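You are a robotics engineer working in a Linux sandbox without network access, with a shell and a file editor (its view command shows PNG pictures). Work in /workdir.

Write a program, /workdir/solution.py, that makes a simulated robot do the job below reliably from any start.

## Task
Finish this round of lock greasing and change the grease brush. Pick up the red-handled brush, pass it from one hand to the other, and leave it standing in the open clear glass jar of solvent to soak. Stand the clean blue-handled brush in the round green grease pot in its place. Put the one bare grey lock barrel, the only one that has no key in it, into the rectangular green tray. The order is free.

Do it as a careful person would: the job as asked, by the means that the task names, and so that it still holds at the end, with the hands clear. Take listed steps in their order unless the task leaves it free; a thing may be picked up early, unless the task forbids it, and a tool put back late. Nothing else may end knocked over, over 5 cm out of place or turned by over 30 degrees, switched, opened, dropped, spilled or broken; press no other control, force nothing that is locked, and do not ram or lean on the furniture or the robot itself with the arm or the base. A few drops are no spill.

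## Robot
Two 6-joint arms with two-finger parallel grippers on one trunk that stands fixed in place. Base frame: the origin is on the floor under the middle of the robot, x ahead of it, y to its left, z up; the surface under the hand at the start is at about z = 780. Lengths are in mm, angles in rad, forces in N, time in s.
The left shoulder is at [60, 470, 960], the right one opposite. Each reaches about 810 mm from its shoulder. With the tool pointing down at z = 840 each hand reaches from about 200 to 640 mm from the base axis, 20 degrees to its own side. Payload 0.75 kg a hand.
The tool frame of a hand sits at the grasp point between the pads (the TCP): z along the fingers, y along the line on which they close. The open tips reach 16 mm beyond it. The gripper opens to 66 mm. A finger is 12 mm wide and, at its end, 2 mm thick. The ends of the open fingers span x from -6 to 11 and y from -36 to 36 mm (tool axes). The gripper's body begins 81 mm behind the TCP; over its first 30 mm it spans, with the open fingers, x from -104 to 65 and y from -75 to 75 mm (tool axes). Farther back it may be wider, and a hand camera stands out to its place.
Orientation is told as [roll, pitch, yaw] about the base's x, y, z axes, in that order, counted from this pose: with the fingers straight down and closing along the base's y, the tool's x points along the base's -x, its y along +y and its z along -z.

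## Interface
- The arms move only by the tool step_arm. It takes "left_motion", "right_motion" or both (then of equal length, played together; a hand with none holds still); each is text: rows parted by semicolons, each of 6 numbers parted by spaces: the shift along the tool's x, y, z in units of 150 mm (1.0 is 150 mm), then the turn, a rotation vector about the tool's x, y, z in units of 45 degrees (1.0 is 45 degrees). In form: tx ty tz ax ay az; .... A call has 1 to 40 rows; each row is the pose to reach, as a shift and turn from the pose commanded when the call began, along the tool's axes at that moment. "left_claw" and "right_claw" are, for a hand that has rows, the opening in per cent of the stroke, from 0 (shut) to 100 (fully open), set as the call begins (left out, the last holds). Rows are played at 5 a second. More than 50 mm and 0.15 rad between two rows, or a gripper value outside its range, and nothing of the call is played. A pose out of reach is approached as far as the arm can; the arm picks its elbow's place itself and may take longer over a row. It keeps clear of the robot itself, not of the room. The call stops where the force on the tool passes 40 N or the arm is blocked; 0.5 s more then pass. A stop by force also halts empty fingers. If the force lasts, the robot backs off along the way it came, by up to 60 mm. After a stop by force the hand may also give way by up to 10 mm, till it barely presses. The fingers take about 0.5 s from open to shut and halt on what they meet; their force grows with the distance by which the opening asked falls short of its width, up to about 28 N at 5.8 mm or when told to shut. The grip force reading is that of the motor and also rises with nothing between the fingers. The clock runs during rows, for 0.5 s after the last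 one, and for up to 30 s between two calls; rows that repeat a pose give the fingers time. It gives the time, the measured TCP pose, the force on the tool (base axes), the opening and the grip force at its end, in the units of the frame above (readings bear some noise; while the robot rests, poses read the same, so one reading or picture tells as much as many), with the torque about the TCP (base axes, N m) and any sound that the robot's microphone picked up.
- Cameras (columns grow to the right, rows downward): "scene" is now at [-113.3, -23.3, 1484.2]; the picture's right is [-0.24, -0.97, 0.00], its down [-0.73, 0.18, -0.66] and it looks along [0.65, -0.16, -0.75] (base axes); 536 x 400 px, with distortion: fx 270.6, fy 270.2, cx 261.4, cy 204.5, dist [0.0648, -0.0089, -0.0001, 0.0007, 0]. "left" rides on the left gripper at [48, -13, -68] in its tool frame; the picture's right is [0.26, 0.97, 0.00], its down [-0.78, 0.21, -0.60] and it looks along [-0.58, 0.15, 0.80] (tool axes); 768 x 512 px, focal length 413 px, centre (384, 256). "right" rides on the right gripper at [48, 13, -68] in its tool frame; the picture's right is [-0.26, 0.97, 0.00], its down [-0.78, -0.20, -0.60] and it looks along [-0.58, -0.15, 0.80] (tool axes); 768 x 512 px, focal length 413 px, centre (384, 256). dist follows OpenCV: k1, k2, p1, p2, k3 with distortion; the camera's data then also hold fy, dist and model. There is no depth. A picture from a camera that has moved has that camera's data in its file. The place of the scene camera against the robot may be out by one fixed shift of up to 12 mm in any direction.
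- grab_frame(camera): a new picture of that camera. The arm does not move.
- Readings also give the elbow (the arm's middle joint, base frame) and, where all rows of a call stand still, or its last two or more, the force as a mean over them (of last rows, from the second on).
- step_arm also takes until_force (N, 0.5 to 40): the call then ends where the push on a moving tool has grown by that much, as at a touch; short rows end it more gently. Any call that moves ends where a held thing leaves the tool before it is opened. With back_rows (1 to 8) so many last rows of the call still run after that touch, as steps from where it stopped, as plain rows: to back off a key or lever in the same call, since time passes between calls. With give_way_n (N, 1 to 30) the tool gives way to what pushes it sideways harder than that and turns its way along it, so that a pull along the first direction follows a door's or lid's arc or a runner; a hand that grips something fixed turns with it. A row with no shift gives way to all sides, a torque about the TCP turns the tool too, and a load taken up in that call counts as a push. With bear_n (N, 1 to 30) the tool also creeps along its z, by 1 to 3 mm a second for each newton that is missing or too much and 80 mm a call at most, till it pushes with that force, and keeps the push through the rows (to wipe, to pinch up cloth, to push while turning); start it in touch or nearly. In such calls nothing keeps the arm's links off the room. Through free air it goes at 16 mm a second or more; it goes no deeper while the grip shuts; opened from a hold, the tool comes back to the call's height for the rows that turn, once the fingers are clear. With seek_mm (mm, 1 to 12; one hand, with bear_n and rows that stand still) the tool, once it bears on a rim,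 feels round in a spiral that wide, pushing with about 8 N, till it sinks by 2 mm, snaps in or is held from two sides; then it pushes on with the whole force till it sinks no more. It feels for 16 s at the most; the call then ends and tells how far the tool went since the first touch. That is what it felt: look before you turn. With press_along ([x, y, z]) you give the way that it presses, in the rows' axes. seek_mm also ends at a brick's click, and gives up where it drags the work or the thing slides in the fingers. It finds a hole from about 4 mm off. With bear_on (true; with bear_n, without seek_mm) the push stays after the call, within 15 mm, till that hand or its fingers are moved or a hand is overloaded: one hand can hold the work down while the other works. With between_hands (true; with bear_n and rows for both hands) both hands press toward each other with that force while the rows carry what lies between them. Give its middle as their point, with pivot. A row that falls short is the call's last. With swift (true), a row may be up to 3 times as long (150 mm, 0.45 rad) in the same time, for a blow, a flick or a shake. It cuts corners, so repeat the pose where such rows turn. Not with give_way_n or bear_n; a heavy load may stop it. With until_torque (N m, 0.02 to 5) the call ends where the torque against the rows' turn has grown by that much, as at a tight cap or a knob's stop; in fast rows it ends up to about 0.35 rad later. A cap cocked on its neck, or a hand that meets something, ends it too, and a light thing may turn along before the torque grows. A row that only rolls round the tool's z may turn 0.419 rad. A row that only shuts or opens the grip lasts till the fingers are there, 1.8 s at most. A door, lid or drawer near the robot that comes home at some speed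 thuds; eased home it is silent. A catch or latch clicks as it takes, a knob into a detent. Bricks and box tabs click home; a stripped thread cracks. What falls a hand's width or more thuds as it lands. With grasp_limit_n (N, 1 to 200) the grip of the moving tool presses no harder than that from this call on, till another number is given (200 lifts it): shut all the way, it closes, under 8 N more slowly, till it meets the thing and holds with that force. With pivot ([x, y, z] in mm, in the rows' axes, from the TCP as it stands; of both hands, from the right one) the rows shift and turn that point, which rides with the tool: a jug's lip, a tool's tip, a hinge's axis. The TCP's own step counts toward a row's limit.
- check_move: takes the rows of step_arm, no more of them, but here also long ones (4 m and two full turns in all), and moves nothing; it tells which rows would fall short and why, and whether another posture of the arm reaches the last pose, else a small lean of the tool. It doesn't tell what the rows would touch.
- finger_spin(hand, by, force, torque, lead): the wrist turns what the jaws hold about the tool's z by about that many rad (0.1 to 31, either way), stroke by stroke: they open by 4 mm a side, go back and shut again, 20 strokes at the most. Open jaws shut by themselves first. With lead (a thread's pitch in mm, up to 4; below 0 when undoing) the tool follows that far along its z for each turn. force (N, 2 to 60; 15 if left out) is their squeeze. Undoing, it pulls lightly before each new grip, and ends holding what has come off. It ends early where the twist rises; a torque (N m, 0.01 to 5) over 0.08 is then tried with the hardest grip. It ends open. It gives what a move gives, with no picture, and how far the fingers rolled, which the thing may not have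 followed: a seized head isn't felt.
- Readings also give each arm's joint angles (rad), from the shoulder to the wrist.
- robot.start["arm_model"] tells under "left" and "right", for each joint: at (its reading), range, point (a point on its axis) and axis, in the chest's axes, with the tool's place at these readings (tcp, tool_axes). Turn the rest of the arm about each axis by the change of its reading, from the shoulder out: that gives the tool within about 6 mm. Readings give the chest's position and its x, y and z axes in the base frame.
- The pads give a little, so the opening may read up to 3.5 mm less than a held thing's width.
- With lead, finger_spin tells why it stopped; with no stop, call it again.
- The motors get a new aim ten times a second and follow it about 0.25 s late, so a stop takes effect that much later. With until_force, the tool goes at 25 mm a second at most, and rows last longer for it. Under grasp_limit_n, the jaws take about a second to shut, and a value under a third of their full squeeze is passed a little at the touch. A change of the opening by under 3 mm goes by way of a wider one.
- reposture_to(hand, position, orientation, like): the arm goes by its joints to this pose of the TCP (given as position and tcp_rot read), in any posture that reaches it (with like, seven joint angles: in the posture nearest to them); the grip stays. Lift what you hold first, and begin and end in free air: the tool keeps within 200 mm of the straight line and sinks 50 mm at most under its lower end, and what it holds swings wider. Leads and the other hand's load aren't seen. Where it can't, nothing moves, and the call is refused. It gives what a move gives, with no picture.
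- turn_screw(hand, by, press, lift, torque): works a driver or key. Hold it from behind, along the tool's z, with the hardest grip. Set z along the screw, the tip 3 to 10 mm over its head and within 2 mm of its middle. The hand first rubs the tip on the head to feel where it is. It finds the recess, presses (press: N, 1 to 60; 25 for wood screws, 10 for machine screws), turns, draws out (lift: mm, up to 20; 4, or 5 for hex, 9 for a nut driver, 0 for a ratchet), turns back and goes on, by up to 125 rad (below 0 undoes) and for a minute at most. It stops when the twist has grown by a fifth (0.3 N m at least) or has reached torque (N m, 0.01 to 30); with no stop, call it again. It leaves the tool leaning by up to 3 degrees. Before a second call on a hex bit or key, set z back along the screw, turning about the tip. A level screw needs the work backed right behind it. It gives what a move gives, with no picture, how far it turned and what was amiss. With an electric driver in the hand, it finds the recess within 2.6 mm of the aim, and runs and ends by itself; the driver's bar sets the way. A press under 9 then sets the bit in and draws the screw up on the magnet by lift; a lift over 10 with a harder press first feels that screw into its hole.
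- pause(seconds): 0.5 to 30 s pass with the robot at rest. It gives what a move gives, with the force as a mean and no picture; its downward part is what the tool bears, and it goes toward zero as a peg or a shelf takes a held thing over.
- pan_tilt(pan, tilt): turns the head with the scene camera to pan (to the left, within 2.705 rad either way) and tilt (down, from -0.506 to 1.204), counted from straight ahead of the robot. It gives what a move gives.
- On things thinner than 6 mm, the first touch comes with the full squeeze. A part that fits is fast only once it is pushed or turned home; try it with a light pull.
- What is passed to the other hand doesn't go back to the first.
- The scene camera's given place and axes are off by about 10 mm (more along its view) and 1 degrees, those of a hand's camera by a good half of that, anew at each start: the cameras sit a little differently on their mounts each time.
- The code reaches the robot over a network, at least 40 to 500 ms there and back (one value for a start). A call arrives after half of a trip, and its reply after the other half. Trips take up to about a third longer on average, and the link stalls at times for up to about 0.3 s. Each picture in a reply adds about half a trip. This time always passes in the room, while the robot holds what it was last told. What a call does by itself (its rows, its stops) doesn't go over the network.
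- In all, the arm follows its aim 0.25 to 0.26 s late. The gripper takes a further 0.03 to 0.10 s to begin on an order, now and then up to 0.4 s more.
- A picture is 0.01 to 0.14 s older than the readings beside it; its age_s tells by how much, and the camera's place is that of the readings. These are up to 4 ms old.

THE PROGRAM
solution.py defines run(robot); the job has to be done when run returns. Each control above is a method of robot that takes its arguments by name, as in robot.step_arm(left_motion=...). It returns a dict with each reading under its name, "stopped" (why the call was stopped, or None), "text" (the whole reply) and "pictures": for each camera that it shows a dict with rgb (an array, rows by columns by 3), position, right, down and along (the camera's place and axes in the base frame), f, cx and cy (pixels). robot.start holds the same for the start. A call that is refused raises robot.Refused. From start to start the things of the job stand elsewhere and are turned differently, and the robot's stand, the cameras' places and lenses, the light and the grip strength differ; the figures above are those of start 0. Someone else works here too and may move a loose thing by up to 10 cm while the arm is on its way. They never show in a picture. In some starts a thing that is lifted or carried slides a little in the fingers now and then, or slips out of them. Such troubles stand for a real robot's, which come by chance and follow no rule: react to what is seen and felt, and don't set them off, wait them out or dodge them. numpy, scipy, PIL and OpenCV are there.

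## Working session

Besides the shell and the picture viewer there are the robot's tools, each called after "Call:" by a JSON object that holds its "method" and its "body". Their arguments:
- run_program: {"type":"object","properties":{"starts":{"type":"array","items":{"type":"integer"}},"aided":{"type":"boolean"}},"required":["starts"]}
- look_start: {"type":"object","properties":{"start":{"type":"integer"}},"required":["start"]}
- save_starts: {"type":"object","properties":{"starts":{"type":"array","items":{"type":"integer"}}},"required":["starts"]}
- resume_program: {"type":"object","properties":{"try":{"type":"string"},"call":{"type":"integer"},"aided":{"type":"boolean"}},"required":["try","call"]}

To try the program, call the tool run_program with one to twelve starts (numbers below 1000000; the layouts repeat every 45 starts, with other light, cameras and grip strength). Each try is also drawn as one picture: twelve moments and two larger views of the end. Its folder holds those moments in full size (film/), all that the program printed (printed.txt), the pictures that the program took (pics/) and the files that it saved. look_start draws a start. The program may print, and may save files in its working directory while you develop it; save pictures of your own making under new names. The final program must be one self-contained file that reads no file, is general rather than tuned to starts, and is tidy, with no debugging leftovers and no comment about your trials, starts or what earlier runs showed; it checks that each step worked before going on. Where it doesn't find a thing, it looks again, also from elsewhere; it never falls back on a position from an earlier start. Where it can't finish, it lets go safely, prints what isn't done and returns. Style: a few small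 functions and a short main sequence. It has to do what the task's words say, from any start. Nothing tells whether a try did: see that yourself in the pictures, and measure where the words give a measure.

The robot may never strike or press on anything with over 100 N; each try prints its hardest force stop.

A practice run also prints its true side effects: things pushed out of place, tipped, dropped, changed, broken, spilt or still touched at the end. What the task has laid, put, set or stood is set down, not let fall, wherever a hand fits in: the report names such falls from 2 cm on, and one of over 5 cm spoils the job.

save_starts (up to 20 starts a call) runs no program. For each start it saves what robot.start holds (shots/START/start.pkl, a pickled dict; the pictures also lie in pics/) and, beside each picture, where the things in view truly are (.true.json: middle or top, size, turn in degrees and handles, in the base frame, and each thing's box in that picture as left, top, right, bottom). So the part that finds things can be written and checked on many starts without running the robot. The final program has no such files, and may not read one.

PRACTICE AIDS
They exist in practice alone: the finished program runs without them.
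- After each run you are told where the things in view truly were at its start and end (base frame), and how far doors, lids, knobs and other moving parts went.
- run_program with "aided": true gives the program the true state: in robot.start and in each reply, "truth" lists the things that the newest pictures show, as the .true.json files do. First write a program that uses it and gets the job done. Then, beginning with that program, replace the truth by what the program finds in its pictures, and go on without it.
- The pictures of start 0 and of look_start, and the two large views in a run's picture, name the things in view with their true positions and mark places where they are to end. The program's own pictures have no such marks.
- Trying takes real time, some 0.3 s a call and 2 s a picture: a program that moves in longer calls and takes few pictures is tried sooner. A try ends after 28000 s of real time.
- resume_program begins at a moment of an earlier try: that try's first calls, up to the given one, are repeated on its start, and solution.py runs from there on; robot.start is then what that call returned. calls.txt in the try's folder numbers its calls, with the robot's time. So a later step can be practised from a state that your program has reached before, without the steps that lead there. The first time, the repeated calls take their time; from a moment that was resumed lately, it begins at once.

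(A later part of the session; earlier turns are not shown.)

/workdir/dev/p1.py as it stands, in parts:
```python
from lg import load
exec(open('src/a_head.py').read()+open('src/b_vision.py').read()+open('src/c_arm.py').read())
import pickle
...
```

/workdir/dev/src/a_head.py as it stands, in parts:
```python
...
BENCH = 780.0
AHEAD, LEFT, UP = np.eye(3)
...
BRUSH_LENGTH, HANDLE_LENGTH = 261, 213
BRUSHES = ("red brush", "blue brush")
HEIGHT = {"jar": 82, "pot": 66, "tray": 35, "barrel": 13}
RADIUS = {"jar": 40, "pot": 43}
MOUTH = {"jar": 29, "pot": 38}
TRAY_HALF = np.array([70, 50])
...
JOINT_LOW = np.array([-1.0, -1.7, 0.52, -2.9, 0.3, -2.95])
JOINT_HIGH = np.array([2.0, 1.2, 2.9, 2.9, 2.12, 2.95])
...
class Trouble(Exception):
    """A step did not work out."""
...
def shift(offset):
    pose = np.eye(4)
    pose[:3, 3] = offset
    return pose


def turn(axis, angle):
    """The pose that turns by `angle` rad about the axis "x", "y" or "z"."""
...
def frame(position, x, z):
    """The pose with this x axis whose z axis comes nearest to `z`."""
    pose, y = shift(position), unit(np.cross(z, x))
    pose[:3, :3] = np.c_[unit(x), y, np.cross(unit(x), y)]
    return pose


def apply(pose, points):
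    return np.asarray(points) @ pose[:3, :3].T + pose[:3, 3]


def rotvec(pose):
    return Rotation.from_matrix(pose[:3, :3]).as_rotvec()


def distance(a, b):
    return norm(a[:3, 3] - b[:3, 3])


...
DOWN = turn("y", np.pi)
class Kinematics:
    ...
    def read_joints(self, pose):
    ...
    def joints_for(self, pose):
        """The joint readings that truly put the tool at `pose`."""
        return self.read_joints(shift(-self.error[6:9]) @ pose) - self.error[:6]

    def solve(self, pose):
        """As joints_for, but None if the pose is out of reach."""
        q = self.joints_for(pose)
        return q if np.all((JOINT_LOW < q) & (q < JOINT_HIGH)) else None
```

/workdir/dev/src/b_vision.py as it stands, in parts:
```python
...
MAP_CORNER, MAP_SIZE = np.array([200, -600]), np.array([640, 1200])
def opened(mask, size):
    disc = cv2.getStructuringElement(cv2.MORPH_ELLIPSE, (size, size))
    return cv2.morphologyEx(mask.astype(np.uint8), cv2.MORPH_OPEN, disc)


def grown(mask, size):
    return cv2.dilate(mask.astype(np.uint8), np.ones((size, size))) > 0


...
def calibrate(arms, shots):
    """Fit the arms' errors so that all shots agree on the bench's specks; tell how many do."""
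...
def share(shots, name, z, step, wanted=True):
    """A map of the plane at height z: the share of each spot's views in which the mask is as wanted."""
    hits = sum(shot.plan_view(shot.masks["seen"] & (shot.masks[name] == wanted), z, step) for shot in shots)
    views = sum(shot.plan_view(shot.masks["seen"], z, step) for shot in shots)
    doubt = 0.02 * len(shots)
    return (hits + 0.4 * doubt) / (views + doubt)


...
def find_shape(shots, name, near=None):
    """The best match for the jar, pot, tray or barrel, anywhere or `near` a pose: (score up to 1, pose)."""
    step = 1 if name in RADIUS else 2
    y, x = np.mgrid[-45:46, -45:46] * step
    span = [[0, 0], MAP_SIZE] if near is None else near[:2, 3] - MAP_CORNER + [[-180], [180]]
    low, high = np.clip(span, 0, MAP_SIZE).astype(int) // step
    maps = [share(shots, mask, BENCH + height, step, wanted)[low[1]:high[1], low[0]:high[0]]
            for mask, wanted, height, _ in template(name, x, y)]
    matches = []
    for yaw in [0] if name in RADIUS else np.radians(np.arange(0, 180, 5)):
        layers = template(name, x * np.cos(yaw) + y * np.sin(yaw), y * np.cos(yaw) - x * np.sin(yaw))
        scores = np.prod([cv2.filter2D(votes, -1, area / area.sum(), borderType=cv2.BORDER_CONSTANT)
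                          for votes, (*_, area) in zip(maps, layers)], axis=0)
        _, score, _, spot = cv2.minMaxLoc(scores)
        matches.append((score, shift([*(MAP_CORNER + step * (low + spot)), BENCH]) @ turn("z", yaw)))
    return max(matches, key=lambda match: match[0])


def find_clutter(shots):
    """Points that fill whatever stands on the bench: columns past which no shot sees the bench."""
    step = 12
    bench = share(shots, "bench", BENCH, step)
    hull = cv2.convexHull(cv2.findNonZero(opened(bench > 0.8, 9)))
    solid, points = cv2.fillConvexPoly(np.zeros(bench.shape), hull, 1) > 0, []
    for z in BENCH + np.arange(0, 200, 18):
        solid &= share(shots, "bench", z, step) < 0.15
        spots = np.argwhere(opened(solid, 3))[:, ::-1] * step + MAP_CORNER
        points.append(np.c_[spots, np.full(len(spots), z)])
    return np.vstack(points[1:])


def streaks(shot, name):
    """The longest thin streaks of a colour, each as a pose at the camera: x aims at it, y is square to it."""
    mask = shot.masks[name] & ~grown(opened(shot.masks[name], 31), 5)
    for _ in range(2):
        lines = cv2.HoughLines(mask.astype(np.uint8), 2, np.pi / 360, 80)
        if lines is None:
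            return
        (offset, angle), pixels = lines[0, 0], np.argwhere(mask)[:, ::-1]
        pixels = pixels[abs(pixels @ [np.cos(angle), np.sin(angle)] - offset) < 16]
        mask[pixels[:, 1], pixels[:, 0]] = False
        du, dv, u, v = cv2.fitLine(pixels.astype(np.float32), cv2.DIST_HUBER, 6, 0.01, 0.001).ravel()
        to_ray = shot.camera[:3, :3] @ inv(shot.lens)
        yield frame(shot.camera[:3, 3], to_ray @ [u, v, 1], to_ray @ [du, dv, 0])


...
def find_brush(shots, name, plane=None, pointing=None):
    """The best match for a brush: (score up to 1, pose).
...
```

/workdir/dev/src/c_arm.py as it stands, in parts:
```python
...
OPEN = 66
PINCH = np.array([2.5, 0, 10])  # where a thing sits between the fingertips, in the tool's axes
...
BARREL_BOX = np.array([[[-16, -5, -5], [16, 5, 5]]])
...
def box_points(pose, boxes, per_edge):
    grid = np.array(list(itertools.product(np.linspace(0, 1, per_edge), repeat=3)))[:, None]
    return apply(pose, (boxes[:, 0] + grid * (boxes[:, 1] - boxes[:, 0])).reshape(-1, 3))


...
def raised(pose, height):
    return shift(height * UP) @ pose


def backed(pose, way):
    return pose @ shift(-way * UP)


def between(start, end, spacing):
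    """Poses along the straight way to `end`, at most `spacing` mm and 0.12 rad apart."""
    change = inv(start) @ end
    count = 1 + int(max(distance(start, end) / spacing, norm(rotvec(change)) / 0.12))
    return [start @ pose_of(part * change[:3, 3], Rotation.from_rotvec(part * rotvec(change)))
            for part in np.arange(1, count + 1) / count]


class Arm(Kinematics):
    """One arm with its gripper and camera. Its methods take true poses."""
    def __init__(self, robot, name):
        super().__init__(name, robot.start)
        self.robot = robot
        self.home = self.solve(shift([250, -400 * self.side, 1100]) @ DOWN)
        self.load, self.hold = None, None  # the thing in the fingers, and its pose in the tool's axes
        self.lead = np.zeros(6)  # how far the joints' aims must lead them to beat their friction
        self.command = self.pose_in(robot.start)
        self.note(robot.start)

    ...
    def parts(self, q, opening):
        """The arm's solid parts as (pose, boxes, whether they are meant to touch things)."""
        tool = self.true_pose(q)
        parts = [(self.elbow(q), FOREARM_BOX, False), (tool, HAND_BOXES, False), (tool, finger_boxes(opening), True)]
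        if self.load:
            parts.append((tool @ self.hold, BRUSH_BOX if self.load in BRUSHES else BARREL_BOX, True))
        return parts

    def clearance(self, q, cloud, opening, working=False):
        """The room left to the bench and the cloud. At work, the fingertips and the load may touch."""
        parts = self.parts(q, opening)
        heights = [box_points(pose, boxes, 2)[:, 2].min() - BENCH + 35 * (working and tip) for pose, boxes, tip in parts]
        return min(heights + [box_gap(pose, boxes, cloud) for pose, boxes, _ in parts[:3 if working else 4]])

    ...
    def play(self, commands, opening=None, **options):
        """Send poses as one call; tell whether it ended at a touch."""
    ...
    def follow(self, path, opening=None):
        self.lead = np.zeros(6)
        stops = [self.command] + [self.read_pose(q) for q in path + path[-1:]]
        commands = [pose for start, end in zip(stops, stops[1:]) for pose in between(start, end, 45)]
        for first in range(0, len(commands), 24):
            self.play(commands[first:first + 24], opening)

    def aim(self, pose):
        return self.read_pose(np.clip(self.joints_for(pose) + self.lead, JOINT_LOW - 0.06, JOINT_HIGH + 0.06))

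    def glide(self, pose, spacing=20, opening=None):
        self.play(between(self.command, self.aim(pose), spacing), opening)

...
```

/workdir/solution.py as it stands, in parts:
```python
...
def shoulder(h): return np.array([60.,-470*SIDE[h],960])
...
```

```bash
cd /workdir/dev; python3 - <<'E'
s=open('src/b_vision.py').read()
s=s.replace('''        matches.append((score, shift([*(MAP_CORNER + step * (low + spot)), BENCH]) @ turn("z", yaw)))
''','''        place = [*(MAP_CORNER + step * (low + spot)), BENCH + (6 if name == "barrel" else 0)]
        matches.append((score, shift(place) @ turn("z", yaw)))
''')
a=s.index('def find_clutter');b=s.index('def streaks')
s=s[:a]+'''def map_points(mask, z, step):
    spots = np.argwhere(mask)[:, ::-1] * step + MAP_CORNER
    return np.c_[spots, np.full(len(spots), z)]


def find_free_spots(shots):
    """Places with bare bench all around."""
    return map_points(~grown(share(shots, "bench", BENCH, 4) < 0.5, 19)[::6, ::6], BENCH, 24)


def find_clutter(shots):
    """Points that fill whatever stands on the bench: columns past which no shot sees the bench."""
    layers = {z: share(shots, "bench", z, 12) for z in BENCH + np.arange(0, 200, 18)}
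    edge = cv2.convexHull(cv2.findNonZero(opened(layers[BENCH] > 0.8, 9)))
    solid, points = cv2.fillConvexPoly(np.zeros(layers[BENCH].shape), edge, 1) > 0, []
    for z, layer in layers.items():
        solid &= layer < 0.15
        points.append(map_points(opened(solid, 3), z, 12))
    return np.vstack(points[1:])


'''+s[b:]
open('src/b_vision.py','w').write(s)
s=open('src/a_head.py').read()
s=s.replace('''HEIGHT = {"jar": 82, "pot": 66, "tray": 35, "barrel": 13}''','''THINGS = BRUSHES + ("jar", "pot", "tray", "barrel")
HEIGHT = {"jar": 82, "pot": 66, "tray": 35}''')
open('src/a_head.py','w').write(s)
E
cat > src/d_plan.py <<'E'
# ---------------------------------------------------------------- ways to do things
# Each of these yields options (cost, pose to come from, pose to work at, finger opening).

SURVEY = [((340, -220, 1060), 0, 0), ((360, -40, 1040), 0, 0), ((470, -70, 1010), -55, 50),
          ((470, -90, 1020), -90, 10), ((470, -220, 1020), 80, 0), ((490, -130, 1010), 150, 50)]


def turned(axis, degrees):
    return turn(axis, np.radians(degrees))


def survey_views(arm, view, aside):
    """A view (place, yaw, lean) of the right hand, mirrored for the left, or a higher one nearby."""
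    place, yaw, lean = view
    for back, up in itertools.product(range(0, 121, 20), range(0, 121, 40)):
        position = (place + aside + [-back, -back, up]) * [1, arm.side, 1]
        pose = shift(position) @ turned("z", yaw * arm.side) @ turned("y", lean) @ DOWN
        yield (back + up) / 8, pose, pose, OPEN


def viewpoints(arm, target, best_way):
    """Poses that show the target between the open fingers, best seen along or against `best_way`."""
    for heading, lean, gap in itertools.product(range(-120, 121, 15), (20, 5), (330, 390, 450)):
        aimed = turned("z", heading) @ turned("y", -lean) @ DOWN
        pose = shift(target) @ aimed @ shift(-apply(arm.mount, gap * UP))
        yield 60 * (1 - abs(turned("z", heading)[:3, 0] @ best_way)) + gap / 10 - lean / 4, pose, pose, OPEN


def pinching(cost, pose, opening):
    """The option that brings the pinch point down to `pose`."""
    tool = pose @ shift(-PINCH)
    return cost, backed(raised(tool, 25), 65), tool, opening


def brush_grasps(brush, from_tip):
    level = frame(brush[:3, 3], brush[:3, 0], -UP)
    for slide, pitch, roll in itertools.product((0, -10, 10, -20), range(-30, 31, 6), (0, -6, 6)):
        pose = level @ shift(-(from_tip + slide) * AHEAD) @ turned("x", roll) @ turned("y", pitch)
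        yield pinching(abs(slide) + abs(pitch) + 3 * abs(roll), pose, 32)


def barrel_grasps(barrel):
    """By its sides, or from end to end."""
    for spin, pitch, roll in itertools.product(range(0, 360, 90), range(-35, 36, 5), (0, -5, 5, -10, 10)):
        by_ends = spin % 180 > 0
        pose = barrel @ turned("z", spin) @ DOWN @ turned("x", roll) @ turned("y", pitch)
        yield pinching(10 * by_ends + abs(pitch) + (4 if by_ends else 2) * abs(roll), pose, 52 if by_ends else 36)


def set_downs(arm, spots, lifts):
    """Bring the load down on one of the (cost, place) spots, or to a lift above it."""
    for (cost, spot), lift, lean, spin in itertools.product(spots, lifts, range(0, 51, 5), range(0, 360, 45)):
        x, y, _ = spot - arm.shoulder
        leaning = turn("z", np.arctan2(y, x)) @ turned("y", -lean) @ turned("z", spin)
        option = pinching(cost + lean + 3 * lift, shift(spot + (8 + lift) * UP) @ leaning @ DOWN, arm.width + 8)
        yield option[0] + 10 * abs((option[2] @ arm.hold)[2, 0]), *option[1:]


def tray_spots(tray):
    return [((abs(x) + abs(y)) / 4, apply(tray, [x, y, 3])) for x in range(-42, 43, 14) for y in range(-24, 25, 12)]


def takings(giver_pose, hold):
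    """Take the brush from across the giving hand, nearer to the end of its handle."""
    level = frame(hold[:3, 3], hold[:3, 0], UP)
    from_tip = (hold[:3, 3] - PINCH) @ hold[:3, 0]
    for gap, angle in itertools.product((50, 60), range(120, 241, 15)):
        pose = giver_pose @ level @ shift(-(from_tip + gap) * AHEAD) @ turned("x", angle) @ shift([-PINCH[0], 0, -4])
        yield abs(from_tip + gap - 160) / 3 - abs(angle - 180) / 6, backed(pose, 100), pose, OPEN


def offerings(giver, taker):
    """Hold the brush out level between the arms, where the other hand can take it."""
    for x, y, z, heading in itertools.product((400, 340), (-60, 0, -120), (930, 980, 1030), range(0, 360, 30)):
        axis = turned("z", heading)[:3, 0]
        across = np.cross(UP, axis) * np.sign(axis[0]) * giver.side
        pose = frame([x, y, z], axis, np.sqrt(3) * across - UP)
        if any(taker.reaches(near, at) for _, near, at, _ in takings(pose, giver.hold)):
            yield (400 - x + abs(y + 60) + z - 930) / 10 + 20 * abs(axis[1]), pose, pose, OPEN


def standings(hold, vessel, place):
    """Stand the brush steeply against the rim, coming down through the middle of the mouth."""
    lean = 8
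    off_middle = MOUTH[vessel] - 7 - HEIGHT[vessel] * np.tan(np.radians(lean))
    for heading in range(-120, 121, 10):
        brush = shift(place[:3, 3] + 4 * UP) @ turned("z", heading)
        near, at = (brush @ shift(offset) @ turned("y", 90 + lean) @ inv(hold)
                    for offset in ((HEIGHT[vessel] + 45) * UP, off_middle * AHEAD))
        yield abs(heading) / 4, near, at, OPEN


def outline(name, pose):
    """Points on a thing, to keep clear of."""
    if name in BRUSHES:
        return apply(pose, np.outer(np.arange(-BRUSH_LENGTH, 1, 9), AHEAD))
    if name == "barrel":
        return box_points(pose, BARREL_BOX, 2)
    angles = np.linspace(0, 2 * np.pi, 64, endpoint=False)
    ring = np.c_[np.cos(angles), np.sin(angles)]
    ring = ring * RADIUS[name] if name in RADIUS else ring / abs(ring).max(axis=1, keepdims=True) * (TRAY_HALF - 3)
    return apply(pose, [[x, y, z] for x, y in ring for z in range(HEIGHT[name], 0, -20)])


E
cat > src/e_job.py <<'E'
# ---------------------------------------------------------------- the workplace

class Workplace:
    """Both arms, and what the pictures have told about the bench."""

    def __init__(self, robot):
        self.arms = [Arm(robot, "left"), Arm(robot, "right")]
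        self.places, self.free_spots = {}, []
        self.clutter = map_points(np.ones(MAP_SIZE[::-1] // 30), BENCH + 130, 30)  # until it is seen
        self.surveys, self.calibrated = 0, False
        self.passed_to = {}

    def other(self, arm):
        return self.arms[arm is self.arms[0]]

    def holder(self, name):
        return next((arm for arm in self.arms if arm.load == name), None)

    def where(self, name):
        arm = self.holder(name)
        if not arm and name not in self.places:
            raise Trouble(f"the {name} is not to be seen")
        return arm.pose @ arm.hold if arm else self.places[name]

    def obstacles(self, arm, but=None):
        other = self.other(arm)
        things = [outline(name, self.where(name)) for name in self.places if name not in (but, arm.load)]
        body = [box_points(pose, boxes, 5) for pose, boxes, _ in other.parts(other.joints, other.width)[:3]]
        return np.vstack([self.clutter] + things + body)

    def choose(self, arm, options, but=None):
        """The cheapest option within reach, counting tight room and long ways; its cost is inf if there is none."""
        cloud, best = self.obstacles(arm, but), (np.inf, None, None, None)
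        for cost, near, at, opening in sorted(options, key=lambda option: option[0]):
            if cost < best[0] and arm.reaches(near, at):
                q = arm.joints_for(near)
                room = min(arm.clearance(arm.joints_for(at), cloud, opening, working=True),
                           arm.clearance(q, cloud), 30)
                cost += 3 * abs(q - arm.joints).max() + (150 / room - 5 if room > 1 else np.inf)
                if cost < best[0]:
                    best = cost, near, at, opening
        return best

    def travel(self, arm, goal):
        """Move by the joints, over the top of whatever is in the way."""
        cloud, start = self.obstacles(arm), arm.read_joints(arm.command)
        enough = min(30, arm.clearance(start, cloud), arm.clearance(goal, cloud)) - 3
        best_room, best_path = -np.inf, None
        for via, lift in itertools.product(([], [arm.home]), (0, 0.12, 0.25, 0.45)):
            stops = [start] + [q - [0, lift, 0, 0, 0, 0] for q in [start, *via, goal]] + [goal]
            path = [q for a, b in zip(stops, stops[1:])
                    for q in np.linspace(a, b, 1 + int(np.ceil(norm((b - a) * [14, 14, 14, 9, 9, 9]))))[1:]] or [goal]
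            room = min(arm.clearance(q, cloud) for q in path)
            if room > best_room:
                best_room, best_path = room, path
            if room >= enough:
                break
        if best_room < min(enough, 8):
            raise Trouble(f"the {arm.name} arm has no clear way")
        arm.follow(best_path, None if arm.load else OPEN)

    def go(self, arm, options, but=None):
        """Travel to the best option's first pose; give back that pose, its second one and its opening."""
        cost, *option = self.choose(arm, options, but)
        if np.isinf(cost):
            raise Trouble(f"the {arm.name} hand has no reach or room for its next step")
        self.travel(arm, arm.joints_for(option[0]))
        return option

    def close_in(self, arm, options, drift, but=None):
        """As go, but look again on arrival, and follow until things stay where they were seen."""
        self.go(arm, options(), but)
        for _ in range(4):
            steady = drift() < 12
            option = self.go(arm, options(), but)
            if steady:
                return option
        raise Trouble("things keep moving")

    def park(self, *arms):
        for arm in arms or self.arms:
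            self.travel(arm, arm.home)

    def survey(self):
        """Look over the whole bench with both hands, each time from a little elsewhere."""
        aside = apply(turn("z", 2.4 * self.surveys), 30 * AHEAD) * (self.surveys > 0)
        self.surveys, shots = self.surveys + 1, []
        self.park()
        for arm in self.arms:
            for view in SURVEY:
                if np.isfinite(self.choose(arm, survey_views(arm, view, aside))[0]):
                    self.go(arm, survey_views(arm, view, aside))
                    shots.append(arm.look())
            self.park(arm)
        self.calibrated = self.calibrated or calibrate(self.arms, shots) > 200
        found = {name: (find_brush if name in BRUSHES else find_shape)(shots, name) for name in THINGS}
        self.places = {name: pose for name, (score, pose) in found.items() if score > 0.55 or self.holder(name)}
        self.free_spots, self.clutter = find_free_spots(shots), find_clutter(shots)
        for name in set(HEIGHT) & set(self.places):
            local = abs(apply(inv(self.places[name]), self.clutter)[:, :2])
            self.clutter = self.clutter[np.any(local > RADIUS.get(name, TRAY_HALF) + 15, axis=1)]

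    def watch(self, arm, target, best_way):
        self.go(arm, viewpoints(arm, target, best_way))
        return arm.look()

    def refind(self, name, shots):
        """Find a thing again in new shots; tell how far it is from where it was thought to be."""
        old, arm = self.where(name), self.holder(name)
        if name in BRUSHES:
            score, pose = find_brush(shots, name, arm and arm.pose, old[:3, 0])
        else:
            score, pose = find_shape(shots, name, old)
        if score < 0.35 or distance(pose, old) > (150 if score > 0.55 else 12):
            raise Trouble(f"the {name} is not seen where it was")
        self.places[name] = pose
        if arm:
            arm.hold = inv(arm.pose) @ frame(pose[:3, 3], pose[:3, 0], arm.pose[:3, 2])
        return distance(pose, old)


# ---------------------------------------------------------------- the job

def grasps(work, name, from_tip):
    return brush_grasps(work.where(name), from_tip) if name in BRUSHES else barrel_grasps(work.where(name))


def touch_down(arm, pose, beyond):
    """Come down to the pose, feeling for the surface until `beyond` mm below it."""
    for _ in range(3):
        gap = arm.pose[2, 3] - pose[2, 3]
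        if not arm.lower(gap + beyond) or arm.pose[2, 3] - pose[2, 3] < 8:
            return
    raise Trouble(f"something is in the {arm.name} hand's way")


def pick_up(work, arm, name, from_tip=None):
    near, at, opening = work.close_in(arm, lambda: grasps(work, name, from_tip),
                                      lambda: work.refind(name, [arm.look()]), but=name)
    try:
        arm.settle(raised(at, 22), opening)
        touch_down(arm, at, 10)
        arm.play([raised(arm.command, 1)])
        arm.grip(name, work.where(name))
    finally:
        arm.withdraw(raised(at, 45), near)


def set_down(work, arm, option, beyond):
    near, at, opening = option
    try:
        arm.settle(raised(at, 30))
        touch_down(arm, at, beyond)
        work.places[arm.load] = work.where(arm.load)
        arm.release(opening)
    finally:
        arm.withdraw(raised(at, 45), near)


def lay_on_bench(work, arm):
    """Lay the load on a free spot that the other hand reaches too."""
    shoulders = np.array([each.shoulder[:2] for each in work.arms])
    spots = [(norm(shoulders - spot[:2], axis=1).max() / 4 + abs(spot[0] - 420) / 5, spot) for spot in work.free_spots]
    spots.sort(key=lambda spot: spot[0])
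    set_down(work, arm, work.go(arm, set_downs(arm, spots[:40], [0])), 10)


def hand_over(work, giver):
    """Pass the brush to the other hand; the first lets go only once the second has it."""
    taker, name = work.other(giver), giver.load
    work.park(taker)
    work.go(giver, offerings(giver, taker))
    near, at, _ = work.close_in(taker, lambda: takings(giver.pose, giver.hold),
                                lambda: work.refind(name, [taker.look()]), but=name)
    try:
        taker.settle(backed(at, 30))
        taker.settle(at)
        taker.grip(name, work.where(name))
    except Trouble:
        taker.withdraw(near)
        raise
    giver.release(OPEN)
    work.passed_to[name] = taker
    giver.withdraw(backed(giver.pose, 90))
    work.park(giver)
    return taker


def stand_in(work, arm, vessel):
    """Stand the held brush in the vessel while the other hand's camera watches."""
    name, watcher = arm.load, work.other(arm)

    def drift(shot=None):
        shot = shot or work.watch(watcher, work.where(vessel)[:3, 3] + 190 * UP, arm.pose[:3, 1])
        return max(work.refind(vessel, [shot]), work.refind(name, [shot]))

    way_out, at, _ = work.close_in(arm, lambda: standings(arm.hold, vessel, work.where(vessel)), drift)
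    goal = inv(work.where(vessel)) @ at @ arm.hold
    try:
        arm.settle(raised(way_out, -30))
        touch_down(arm, raised(way_out, at[2, 3] + 15 - way_out[2, 3]), 0)
        if drift(watcher.look()) > 20:
            raise Trouble(f"the {name} is not where it should be in the {vessel}")
        at = work.where(vessel) @ goal @ inv(arm.hold)
        arm.settle(raised(at, 8))
        touch_down(arm, at, 0)
        work.places[name] = work.where(name)
        arm.release(OPEN)
        way_out = backed(at, 90)
    finally:
        arm.withdraw(way_out)
    work.refind(name, [watcher.look(), arm.look()])


def put_in_tray(work, arm):
    """Set the held barrel down in the tray while the other hand's camera watches."""
    def look():
        return [work.watch(work.other(arm), work.where("tray")[:3, 3], AHEAD)]

    option = work.close_in(arm, lambda: tray_options(work, arm), lambda: work.refind("tray", look()))
    on_floor = apply(option[1], PINCH)[2] < BENCH + 13
    set_down(work, arm, option, 6 if on_floor else 0)
    work.park()
    shots = [work.watch(arm, work.where("barrel")[:3, 3], AHEAD, steep=True)]
    work.refind("tray", shots)
    work.refind("barrel", shots)


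def tray_options(work, arm):
    return set_downs(arm, tray_spots(work.where("tray")), (0, 5, 10, 15, 25))


def move_barrel(work, name, vessel):
    """Take the barrel to the tray, by way of the bench's middle if no one hand reaches both."""
    def span(arm, thing):
        return norm(work.where(thing)[:2, 3] - arm.shoulder[:2])

    def suits_tray(arm):
        return span(arm, vessel) < max(700, span(work.other(arm), vessel) + 10)

    arm = work.holder(name)
    if not arm:
        arm = min(work.arms, key=lambda each: work.choose(each, grasps(work, name, None), name)[0] - 60 * suits_tray(each))
        pick_up(work, arm, name)
    if suits_tray(arm):
        put_in_tray(work, arm)
    else:
        lay_on_bench(work, arm)


def move_brush(work, name, vessel):
    """Take a brush to its vessel. The red one changes hands on the way, the blue one only if it has to."""
    def must_pass(arm):
        too_far = norm(work.where(vessel)[:2, 3] - arm.shoulder[:2]) > 740
        return name not in work.passed_to and (name == "red brush" or too_far)

    def from_tip(arm):
        return 110 if must_pass(arm) else 155

    def effort(arm):
        last = work.other(arm) if must_pass(arm) else arm
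        stretch = max(norm(work.where(vessel)[:2, 3] - last.shoulder[:2]) - 680, 0)
        detour = 30 * must_pass(arm) + 1000 * (work.passed_to.get(name, arm) is not arm)
        return work.choose(arm, grasps(work, name, from_tip(arm)), name)[0] + stretch + detour

    arm = work.holder(name)
    if not arm:
        arm = min(work.arms, key=effort)
        pick_up(work, arm, name, from_tip(arm))
    stand_in(work, hand_over(work, arm) if must_pass(arm) else arm, vessel)


def is_inside(work, name, vessel):
    """Whether the thing was last seen resting in the vessel."""
    if work.holder(name) or not {name, vessel} <= set(work.places):
        return False
    point, axis = (inv(work.places[vessel]) @ work.places[name])[:3, [3, 0]].T
    if vessel == "tray":
        return np.all(abs(point[:2]) < TRAY_HALF - 5)
    at_rim = point + axis * (HEIGHT[vessel] - point[2]) / min(axis[2], -0.01)
    return axis[2] < -0.5 and point[2] < 35 and norm(at_rim[:2]) < RADIUS[vessel] + 5


def achieve(work, move, name, vessel):
    """Move a thing into its vessel; after any trouble, look over the bench anew and go on."""
    for _ in range(7):
        try:
            if not work.is_known:
                work.survey()
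            if not is_inside(work, name, vessel):
                move(work, name, vessel)
                work.park()
            if is_inside(work, name, vessel):
                return
        except Trouble as trouble:
            print(f"Looking again: {trouble}.")
            work.is_known = False
    let_go(work)


def let_go(work):
    """Lay down whatever is still held, and clear the hands away."""
    for arm in work.arms:
        try:
            if arm.load:
                lay_on_bench(work, arm)
            work.park(arm)
        except Trouble as trouble:
            print(f"Could not clear the {arm.name} hand: {trouble}.")


def run(robot):
    work = Workplace(robot)
    steps = [(move_barrel, "barrel", "tray"), (move_brush, "red brush", "jar"), (move_brush, "blue brush", "pot")]
    for move, name, vessel in steps:
        achieve(work, move, name, vessel)
    for _, name, vessel in steps:
        if not is_inside(work, name, vessel):
            print(f"Not done: the {name} is not in the {vessel}.")
E
python3 - <<'E'
s=open('src/e_job.py').read()
s=s.replace('self.surveys, self.calibrated = 0, False','self.surveys, self.calibrated, self.is_known = 0, False, False')
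s=s.replace('''+ 15, axis=1)]

''','''+ 15, axis=1)]
        self.is_known = True

''')
s=s.replace('''    def watch(self, arm, target, best_way):
        self.go(arm, viewpoints(arm, target, best_way))''','''    def watch(self, arm, target, best_way):
        self.go(arm, viewpoints(arm, target, best_way))''')
s=s.replace('AHEAD, steep=True)','UP)').replace('work.where("tray")[:3, 3], AHEAD)','work.where("tray")[:3, 3], UP)')
open('src/e_job.py','w').write(s)
s=open('src/d_plan.py').read()
a=s.index('    for heading, lean, gap in');b=s.index('def pinching')
s=s[:a]+'''    for heading, lean, gap in itertools.product(range(-120, 121, 15), range(-20, 21, 10), (270, 330, 390, 450)):
        aimed = turned("z", heading) @ turned("y", -lean) @ DOWN
        pose = shift(target) @ aimed @ shift(-apply(arm.mount, gap * UP))
        yield abs(gap - 390) / 10 - 60 * abs((pose @ arm.mount)[:3, 2] @ best_way), pose, pose, OPEN


'''+s[b:]
open('src/d_plan.py','w').write(s)
s=open('src/a_head.py').read()
a=s.index('    def solve')
s=s[:a]+'''    def reaches(self, *poses):
        """Whether the arm reaches all the poses in one and the same posture."""
        q = np.array([self.joints_for(pose) for pose in poses])
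        return np.all((JOINT_LOW < q) & (q < JOINT_HIGH)) and np.ptp(q, axis=0).max() < 1.2


'''
open('src/a_head.py','w').write(s)
s=open('src/c_arm.py').read()
s=s.replace('self.solve(shift','self.joints_for(shift')
s=s.replace('def clearance(self, q, cloud, opening, working=False):','def clearance(self, q, cloud, opening=None, working=False):').replace('''        parts = self.parts(q, opening)
''','''        parts = self.parts(q, opening or (self.width if self.load else OPEN))
''')
a=s.index('    def glide')
s=s[:a]+'''    def glide(self, pose, opening=None):
        self.play(between(self.command, self.aim(pose), 20), opening)

    def settle(self, pose, opening=None):
        """Go straight to the pose, making up for what the soft joints fall short."""
        self.glide(pose, opening)
        for _ in range(2):
            if distance(self.pose, pose) > 1.5 or norm(rotvec(inv(pose) @ self.pose)) > 0.012:
                self.lead = self.lead + self.joints_for(pose) - self.joints
                self.glide(pose)

    def lower(self, height):
        """Go slowly down until a touch, by this much at most; tell whether something was touched."""
        return self.play(between(self.command, raised(self.command, -height), max(2, height / 25)), until_force=6)

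    def withdraw(self, *poses):
        self.lead = np.zeros(6)
        for pose in poses:
            self.glide(pose)

    def grip(self, name, pose):
        """Shut the fingers on the thing that lies at `pose`, and check their width against it."""
        opening, local = self.width, inv(self.pose) @ pose
        if name in BRUSHES:
            local, width = frame(local[:3, 3] * [1, 0, 1], local[:3, 0] * [1, 0, 1], UP), 7
        else:
            width = 33 if abs(local[1, 0]) > 0.7 else 13
        self.play([self.command] * 3, opening=0)
        if not width - 4.5 < self.width < width + 3:
            self.release(opening)
            raise Trouble(f"the {self.name} hand missed the {name}")
        self.load, self.hold = name, local

    def release(self, opening):
        self.load = None
        for width in (self.width + 6, opening):
            self.play([self.command] * 2, opening=width)


'''
open('src/c_arm.py','w').write(s)
E
cat > wrap.py <<'E'


# ======================= development logging only
import pickle, time, traceback, builtins
_TN={'red brush':'grease brush','blue brush':'clean brush','jar':'wash jar','pot':'grease pot','tray':'parts tray','barrel':'lock barrel'}
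_out=None;_LOG=[];_TR={};_W=[]
np.set_printoptions(precision=1,suppress=True,linewidth=220)
def _p(*a):
    global _out
    if _out is None: _out=open('out.txt','w')
    _out.write(' '.join(str(x) for x in a)+'\n'); _out.flush()
def print(*a): builtins.print(*a); _p('!!',*a)
def _tp(n):
    t=_TR.get(_TN[n]); return t and (t['centre'],t['yaw'],t['tilt'],t['foot_top_z'])
def _d(P): return None if P is None else f'{P[:3,3]} x{P[:3,0]*10} z{P[:3,2]*10}'
class _Robot:
    def __init__(s,robot): s.r=robot; s.start=robot.start; s.Refused=robot.Refused; s.rec('start',{},robot.start)
    def rec(s,name,kw,r):
        d={k:v for k,v in r.items() if k!='pictures'}
        d['pictures']={c:{k:(v if k!='rgb' else cv2.imencode('.jpg',v[...,::-1],[1,97,cv2.IMWRITE_JPEG_SAMPLING_FACTOR,cv2.IMWRITE_JPEG_SAMPLING_FACTOR_444])[1]) for k,v in p.items()} for c,p in r.get('pictures',{}).items()}
        d['call']=name; d['kw']=kw
        if _W: d['arms']={a.name:(a.error.copy(),a.load,a.hold,a.joints) for a in _W[0].arms}; d['places']=dict(_W[0].places)
        _LOG.append(d)
        for t in r.get('truth') or []: _TR[t['name']]=t
    def __getattr__(s,name):
        def f(**kw):
            r=getattr(s.r,name)(**kw); s.rec(name,kw,r)
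            if name=='grab_frame': _p(len(_LOG)-1,'PIC',kw['camera'])
            return r
        return f
def _hook(owner,name,after=None,before=None):
    g=globals(); f=getattr(owner,name) if owner else g[name]
    def w(*a,**k):
        if before: before(*a,**k)
        r=None;t=time.process_time()
        try: r=f(*a,**k); return r
        finally:
            _hook.dt=time.process_time()-t
            if after: after(r,*a,**k)
    setattr(owner,name,w) if owner else g.__setitem__(name,w)
def _play(r,a,commands,opening=None,**k):
    d=_LOG[-1];h=a.name
    if 'time_s' not in d: return
    low=min(apply(a.pose,[x,y*a.width/2,16])[2] for x in (-3,8.5) for y in (-1,1))-BENCH
    ex=[l for l in d['text'].split('\n') if not l.startswith(('time_s','left_','right_','chest','head','left joints','right joints','stopped in'))]
    _p(len(_LOG)-1,h[0],f"t{d['time_s']} n{len(commands)}",'' if opening is None else f'o{opening:.0f}',a.pose[:3,3],f'low{low:.1f} lag',a.reading[:3,3]-a.command[:3,3],f'{np.degrees(norm(rotvec(inv(a.command)@a.reading))):.1f}','F',np.array(d[h+'_ft_force']).round(),'w',a.width,'TOUCH' if r else (d['stopped'] or ''),k or '',ex or '',_tp(a.load) if a.load else '')
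_hook(Arm,'play',_play)
def _found(r,shots,name,*a,**k):
    if r: _p('  find',name,len(shots),round(r[0],2),None if r[1] is None else (apply(r[1],[-130.5*(name in BRUSHES),0,0]),round(np.degrees(np.arctan2(r[1][1,0],r[1][0,0]))),round(np.degrees(np.arcsin(-r[1][2,0])))),'true',_tp(name),f'{_hook.dt:.1f}s')
_hook(None,'find_brush',_found);_hook(None,'find_shape',_found)
_hook(None,'calibrate',lambda r,arms,shots:_p('  calibrate',r,*[(np.degrees(a.error[:6]),a.error[6:12],np.degrees(a.error[12:])) for a in arms]))
_hook(Workplace,'__init__',lambda r,w,robot:_W.append(w))
_hook(Workplace,'choose',lambda r,w,a,o,*_,**k:getattr(o,'__name__','')=='survey_views' or r and _p('  choose',a.name,getattr(o,'__name__',''),round(r[0],1),_d(r[2]),r[3],f'{_hook.dt:.1f}s'))
_hook(Workplace,'refind',lambda r,w,n,s:w.holder(n) and _p('  hold',_d(w.holder(n).hold)))
for _n in ('pick_up','hand_over','stand_in','put_in_tray','lay_on_bench'):
    _hook(None,_n,before=lambda w,a,*r,_n=_n:_p('==',_n,a.name,*r))
_run=run
def run(robot):
    try: _run(_Robot(robot))
    except Exception: _p(traceback.format_exc()); raise
    finally:
        pickle.dump(_LOG,open('log.pkl','wb'))
        if _W: pickle.dump((_W[0].clutter,_W[0].free_spots),open('clutter.pkl','wb'))
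E
cat > build.sh <<'E'
#!/bin/sh
cd /workdir/dev; cat src/*.py > sol.py
if [ "$1" = final ]; then cp sol.py ../solution.py; else cat sol.py wrap.py $1 > ../solution.py; fi
python3 -c "import ast;ast.parse(open('/workdir/solution.py').read())"; wc -l sol.py
E
chmod +x build.sh; ./build.sh
```

```text
977 sol.py
```

Call:
{"method": "run_program", "body": {"starts": [0], "aided": true}}

```text
start 0: the program ran to its end; ended at 2310 s after 938 calls; force stops 0; side effects: brush is still touched; lock was dropped, not set down; lock barrel was let fall 9 cm into its place; picture: runs/011_start0/film.png
truly, at the start (base frame, mm): grease brush middle [341.0, -83.0, 784.0], turned 117.0 degrees; wash jar middle [495.0, 148.0, 821.0], turned 1.0 degrees; clean brush middle [432.0, -348.0, 784.0], turned 88.0 degrees; grease pot middle [550.0, -228.0, 814.0], turned 119.0 degrees; lock barrel middle [566.0, -136.0, 786.0], turned 112.0 degrees; parts tray middle [579.0, -3.0, 797.0], turned 161.0 degrees; sample key middle [610.0, 240.0, 855.0], turned 90.0 degrees; test lock middle [610.0, 246.0, 832.0], turned to 0.0 degrees (shut 0.0, open 90.0)
truly, at the end (base frame, mm): grease brush middle [434.0, 10.0, 873.0], turned 143.0 degrees; wash jar middle [495.0, 148.0, 821.0], turned 1.0 degrees; clean brush middle [432.0, -348.0, 784.0], turned 88.0 degrees; grease pot middle [550.0, -228.0, 814.0], turned 119.0 degrees; lock barrel middle [368.0, -21.0, 786.0], turned 48.0 degrees; parts tray middle [573.0, -6.0, 797.0], turned 165.0 degrees; sample key middle [610.0, 240.0, 855.0], turned 90.0 degrees; test lock middle [610.0, 246.0, 832.0], turned to 0.0 degrees (shut 0.0, open 90.0); torn-seal barrel middle [736.0, 183.0, 786.0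], turned -67.0 degrees; key middle [728.0, 205.0, 791.0], turned -66.0 degrees; key pair middle [795.0, 44.0, 808.0], turned 15.0 degrees; spare key middle [733.0, 216.0, 794.0], turned to -0.0 degrees (shut -30.0, open 150.0); key pair middle [779.0, 88.0, 788.0], turned -102.0 degrees; lock set middle [787.0, 20.0, 795.0], turned 104.0 degrees; lock set middle [783.0, 126.0, 795.0], turned -51.0 degrees; key pair middle [810.0, 29.0, 788.0], turned -30.0 degrees
truly, parts that move: test lock turns from 0 (shut) to 90 (open) degrees: 0 at the start, 0 to 0 on the way, 0 at the end; grease pump slides from 0 (shut) to 22 (open) mm: -0 at the start, -0 to -0 on the way, -0 at the end; zero key slides from 0 (shut) to 6 (open) mm: -0 at the start, -0 to -0 on the way, -0 at the end; spare key turns from -30 (shut) to 150 (open) degrees: -0 at the start, -0 to -0 on the way, -0 at the end; count key slides from 0 (shut) to 6 (open) mm: -0 at the start, -0 to -0 on the way, -0 at the end
Looking again: something is in the right hand's way.
Looking again: something is in the right hand's way.
Looking again: something is in the right hand's way.
Looking again: something is in the right hand's way.
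Looking again: something is in the right hand's way.
Looking again: something is in the right hand's way.
Looking again: something is in the right hand's way.
Could not clear the right hand: something is in the right hand's way.
Looking again: the left hand missed the red brush.
Looking again: the left hand missed the red brush.
Looking again: the left hand missed the red brush.
Looking again: the left hand missed the red brush.
Looking again: the left hand missed the red brush.
Looking again: the left hand missed the red brush.
Looking again: the left hand missed the red brush.
Could not clear the right hand: something is in the right hand's way.
Looking again: the blue brush is not seen where it was.
Looking again: the pot is not to be seen.
Looking again: the pot is not to be seen.
Looking again: the blue brush is not seen where it was.
Looking again: the pot is not to be seen.
Looking again: the blue brush is not seen where it was.
Looking again: the pot is not to be seen.
Could not clear the right hand: something is in the right hand's way.
Not done: the barrel is not in the tray.
Not done: the red brush is not in the jar.
Not done: the blue brush is not in the pot.
```

```bash
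cd /workdir; head -90 runs/011_start0/out.txt | cut -c1-260
```

```text
1 l t5.1 n22 o66 [ 250.5  400.2 1099.5] low303.2 lag [ 0.5  0.2 -0.5] 0.8 F [10. -6.  9.] w 66.1    
2 r t9.2 n16 o66 [ 252.5 -399.2 1100.3] low304.1 lag [2.5 0.8 0.3] 0.4 F [10.  4.  5.] w 65.7    
3 l t12.6 n13 o66 [ 337.5  221.1 1062.4] low266.2 lag [-2.5  1.1  2.4] 0.6 F [-9. 10. -5.] w 66.1    
4 PIC left
5 l t17.6 n18 o66 [ 360.    40.5 1044.5] low248.3 lag [-0.   0.5  4.5] 0.5 F [-16.  25. -13.] w 66.1    
6 PIC left
7 l t21.7 n14 o66 [ 469.7   70.2 1016.1] low223.0 lag [-0.3  0.2  6.1] 1.0 F [ 3. -1.  6.] w 66.1    
8 PIC left
9 l t25.2 n11 o66 [ 472.4   90.  1002.6] low205.3 lag [  2.4  -0.  -17.4] 2.1 F [ 28. -22.   8.] w 66.1    
10 PIC left
11 l t31.4 n24 o66 [ 475.6  190.7 1006.6] low209.3 lag [  1.1  -2.5 -14.6] 1.9 F [ 23. -15.   5.] w 66.1    
12 l t33.6 n7 o66 [ 472.   217.5 1007.3] low210.3 lag [  2.   -2.5 -12.7] 1.8 F [ 16. -11.   1.] w 66.1    
13 PIC left
14 l t39.1 n21 o66 [ 489.6  132.4 1014.9] low221.8 lag [-0.4  2.4  4.9] 1.2 F [-4.  4.  3.] w 66.1    
15 PIC left
16 l t45.3 n24 o66 [ 311.3  380.8 1096.3] low295.8 lag [ 3.6 -1.2 -3.2] 0.9 F [12. -6.  5.] w 66.1    
17 l t47.3 n6 o66 [ 253.1  399.2 1098.6] low302.2 lag [ 3.1 -0.8 -1.4] 0.8 F [10. -5.  5.] w 66.1    
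18 r t50.7 n13 o66 [ 337.8 -220.9 1060.9] low264.8 lag [-2.2 -0.9  0.9] 0.3 F [-10. -10.  -5.] w 65.7    
19 PIC right
20 r t55.6 n18 o66 [ 359.6  -41.1 1043.1] low246.9 lag [-0.4 -1.1  3.1] 0.4 F [-16. -23. -11.] w 65.7    
21 PIC right
22 r t59.8 n14 o66 [ 470.3  -69.7 1013.5] low220.9 lag [0.3 0.3 3.5] 0.3 F [-19. -10.  -2.] w 65.7    
23 PIC right
24 r t63.3 n11 o66 [472.6 -89.8 999. ] low201.6 lag [  2.6   0.2 -21. ] 2.4 F [13. 10. -2.] w 65.7    
25 PIC right
26 r t69.5 n24 o66 [ 475.5 -190.2 1006.7] low209.5 lag [  1.    3.  -14.5] 1.9 F [22. 16.  6.] w 65.7    
27 r t71.7 n7 o66 [ 471.3 -217.6 1006.8] low209.9 lag [  1.3   2.4 -13.2] 1.7 F [18. 13.  4.] w 65.7    
28 PIC right
29 r t77.2 n21 o66 [ 489.1 -130.7 1014.2] low221.3 lag [-0.9 -0.7  4.2] 0.7 F [ -6. -10.   0.] w 65.7    
30 PIC right
31 r t83.4 n24 o66 [ 311.7 -380.4 1096.3] low295.6 lag [ 4.   1.6 -3.2] 0.7 F [12.  6.  5.] w 65.7    
32 r t85.4 n6 o66 [ 255.4 -399.7 1099.1] low303.0 lag [ 5.4  0.3 -0.9] 0.4 F [11.  5.  5.] w 65.7    
  calibrate 1295 (array([-0.2, -0.2,  0.4, -0.8,  1.4, -2.7]), array([ 0.6, -0.9,  1.2,  2.6,  1.3, -1.5]), array([-0.1,  0.1,  0.2])) (array([ 1.3,  0.4, -0.4, -3.3,  0.4, -1.4]), array([-0.6,  0.9, -0.2, -2.1,  1.4, -1.6]), array([ 0. , -0.7, -0.6]))
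  find red brush 12 0.93 (array([338. , -83.8, 784. ]), 117, 0) true ([341.0, -83.0, 784.0], 117.0, 0, [780.0, 788.0]) 0.4s
  find blue brush 12 0.84 (array([ 430.9, -348.8,  783.3]), 88, 0) true ([432.0, -348.0, 784.0], 88.0, 0, [780.0, 788.0]) 0.2s
  find jar 12 0.85 (array([491., 150., 780.]), 0, 0) true ([495.0, 148.0, 821.0], 1.0, 0, [780.0, 863.0]) 0.4s
  find pot 12 0.79 (array([ 548., -227.,  780.]), 0, 0) true ([550.0, -228.0, 814.0], 119.0, 0, [780.0, 848.0]) 0.4s
  find tray 12 0.9 (array([578.,  -2., 780.]), 160, 0) true ([579.0, -3.0, 797.0], 161.0, 0, [780.0, 815.0]) 0.6s
  find barrel 12 0.78 (array([ 566., -136.,  786.]), 115, 0) true ([566.0, -136.0, 786.0], 112.0, 88, [779.0, 794.0]) 1.2s
  choose left barrel_grasps inf None None 0.0s
  choose right barrel_grasps 40.5 [ 564.7 -137.4  796.1] x[-3.9  9.1 -1.7] z[ 2.3 -0.9 -9.7] 36 0.1s
== pick_up right barrel
  choose right barrel_grasps 40.5 [ 564.7 -137.4  796.1] x[-3.9  9.1 -1.7] z[ 2.3 -0.9 -9.7] 36 0.1s
33 r t95.5 n24 o66 [ 518.8 -191.2  969.2] low169.1 lag [-2.7 -2.9  3.7] 0.7 F [-16. -12.  -3.] w 65.7    
34 r t97.8 n7 o66 [ 548.2 -131.4  885.6] low83.1 lag [-1.7  0.6  1.5] 0.5 F [-20. -15.  -0.] w 65.7    
35 PIC right
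  find barrel 1 0.62 (array([ 566., -138.,  786.]), 135, 0) true ([566.0, -136.0, 786.0], 112.0, 88, [779.0, 794.0]) 0.3s
  choose right barrel_grasps 40.0 [ 563.4 -135.4  795.6] x[-5.8  5.8 -5.7] z[ 4.1 -4.1 -8.2] 36 0.1s
36 r t101.2 n8 o66 [ 537.5 -108.4  876.4] low78.2 lag [0.6 0.8 2.6] 0.8 F [-20. -24.  -1.] w 65.7    
37 r t102.8 n4 o36 [ 563.2 -132.1  824.3] low26.2 lag [0.  3.5 6.7] 0.4 F [2. 4. 5.] w 36.2    
38 r t103.8 n1  [ 560.5 -137.3  805.4] low7.1 lag [-2.8  1.7 -5.5] 0.9 F [11. 12. -0.] w 36.2    
39 r t104.8 n1  [ 563.4 -136.8  811.6] low13.4 lag [ -2.8   0.2 -11.6] 1.3 F [-12. -11.  -2.] w 36.2    
40 r t106.7 n13  [ 564.5 -135.8  812.9] low14.9 lag [-1.6  1.2  0. ] 0.7 F [12. 10. -1.] w 36.2 TOUCH {'until_force': 6}  
41 r t109.0 n14  [ 565.3 -135.6  809.8] low11.7 lag [-0.9  1.3  0. ] 0.6 F [-16. -15.  -0.] w 36.2 TOUCH {'until_force': 6}  
42 r t110.3 n13  [ 565.5 -135.3  812. ] low13.9 lag [-0.6  1.6  0. ] 0.5 F [-17. -16.   0.] w 36.2 TOUCH {'until_force': 6}  
43 r t111.5 n2  [ 559.7 -139.3  822.6] low23.9 lag [ -3.8  -3.9 -18.1] 2.1 F [-1. -1. -7.] w 36.2    
44 r t112.9 n3  [ 535.8 -112.3  861.6] low63.1 lag [ -1.3  -3.2 -12.3] 1.7 F [-5. -7. -5.] w 36.2    
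!! Looking again: something is in the right hand's way.
45 l t114.1 n2 o66 [ 245.5  405.3 1098.9] low302.5 lag [-0.3  0.7 -1.2] 0.9 F [-1.  0. -1.] w 66.1    
46 r t119.7 n24 o66 [ 376.7 -342.8 1100. ] low297.7 lag [ 4.7  1.5 -0.5] 0.6 F [12.  8.  5.] w 66.2    
47 r t122.5 n10 o66 [ 255.8 -403.  1104.6] low307.0 lag [3.3 2.1 4. ] 0.5 F [10.  6.  6.] w 66.2    
48 l t126.2 n14 o66 [ 314.8  203.7 1060.3] low264.0 lag [-3.   4.   0.3] 0.7 F [-9. 11. -5.] w 66.1    
49 PIC left
50 l t131.3 n19 o66 [ 337.    21.3 1040.7] low244.5 lag [-0.9  1.5  0.8] 0.4 F [-15.  25. -12.] w 66.1    
51 PIC left
52 l t135.3 n13 o66 [ 446.8   49.3 1011.2] low218.6 lag [-1.1 -0.4  1.2] 0.5 F [ 0. -0.  4.] w 66.1    
53 PIC left
54 l t139.0 n12 o66 [449.8  69.1 995.8] low198.2 lag [  2.   -0.7 -24.4] 2.7 F [ 6. -3. -5.] w 66.1    
55 PIC left
56 l t145.2 n24 o66 [ 452.2  168.7 1004.9] low207.6 lag [ -0.1  -4.1 -16.5] 2.2 F [ 21. -16.   6.] w 66.1    
57 l t147.4 n7 o66 [ 448.6  195.1 1004.9] low207.7 lag [  0.7  -4.7 -15.2] 2.3 F [ 19. -15.   4.] w 66.1    
58 PIC left
59 l t151.5 n14 o66 [ 466.7  111.5 1010.6] low217.7 lag [-1.2  1.7  0.7] 1.0 F [-5.  8.  2.] w 66.1    
60 PIC left
61 l t157.7 n24 o66 [ 307.3  382.1 1096.6] low295.7 lag [ 4.1 -1.9 -4.1] 1.1 F [11. -6.  5.] w 66.1    
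62 l t159.7 n6 o66 [ 250.1  403.5 1098.1] low301.6 lag [ 4.3 -1.1 -2. ] 0.8 F [11. -6.  6.] w 66.1    
63 r t163.3 n14 o66 [ 315.3 -201.6 1068.3] low272.2 lag [-2.7 -1.9  8.2] 0.3 F [ -9. -10.  -5.] w 66.2    
64 PIC right
65 r t168.5 n19 o66 [ 340.   -21.3 1048.6] low252.3 lag [ 2.2 -1.6  8.6] 0.5 F [-13. -22. -11.] w 66.2    
66 PIC right
67 r t172.4 n13 o66 [ 449.2  -49.7 1019. ] low226.0 lag [ 1.  -0.2  9. ] 0.8 F [2. 2. 5.] w 66.2    
68 PIC right
69 r t176.1 n12 o66 [ 451.2  -68.1 1006.5] low209.4 lag [  3.4   1.6 -13.4] 1.9 F [26. 23.  9.] w 66.2    
70 PIC right
71 r t182.4 n24 o66 [ 454.8 -169.8 1012.3] low215.3 lag [ 2.6  3.  -8.9] 1.8 F [18. 14.  3.] w 66.2    
72 r t184.6 n7 o66 [ 450.4 -196.5 1010.8] low213.8 lag [ 2.6  3.2 -9.1] 1.9 F [20. 13.  6.] w 66.2    
73 PIC right
74 r t188.7 n14 o66 [ 467.6 -112.4 1019.4] low226.7 lag [-0.3 -2.4  9.4] 0.4 F [ -7. -13.  -1.] w 66.2    
75 PIC right
76 r t194.9 n24 o66 [ 301.8 -384.9 1105.2] low303.8 lag [2.5 2.2 3.1] 0.5 F [10.  7.  4.] w 66.2    
```

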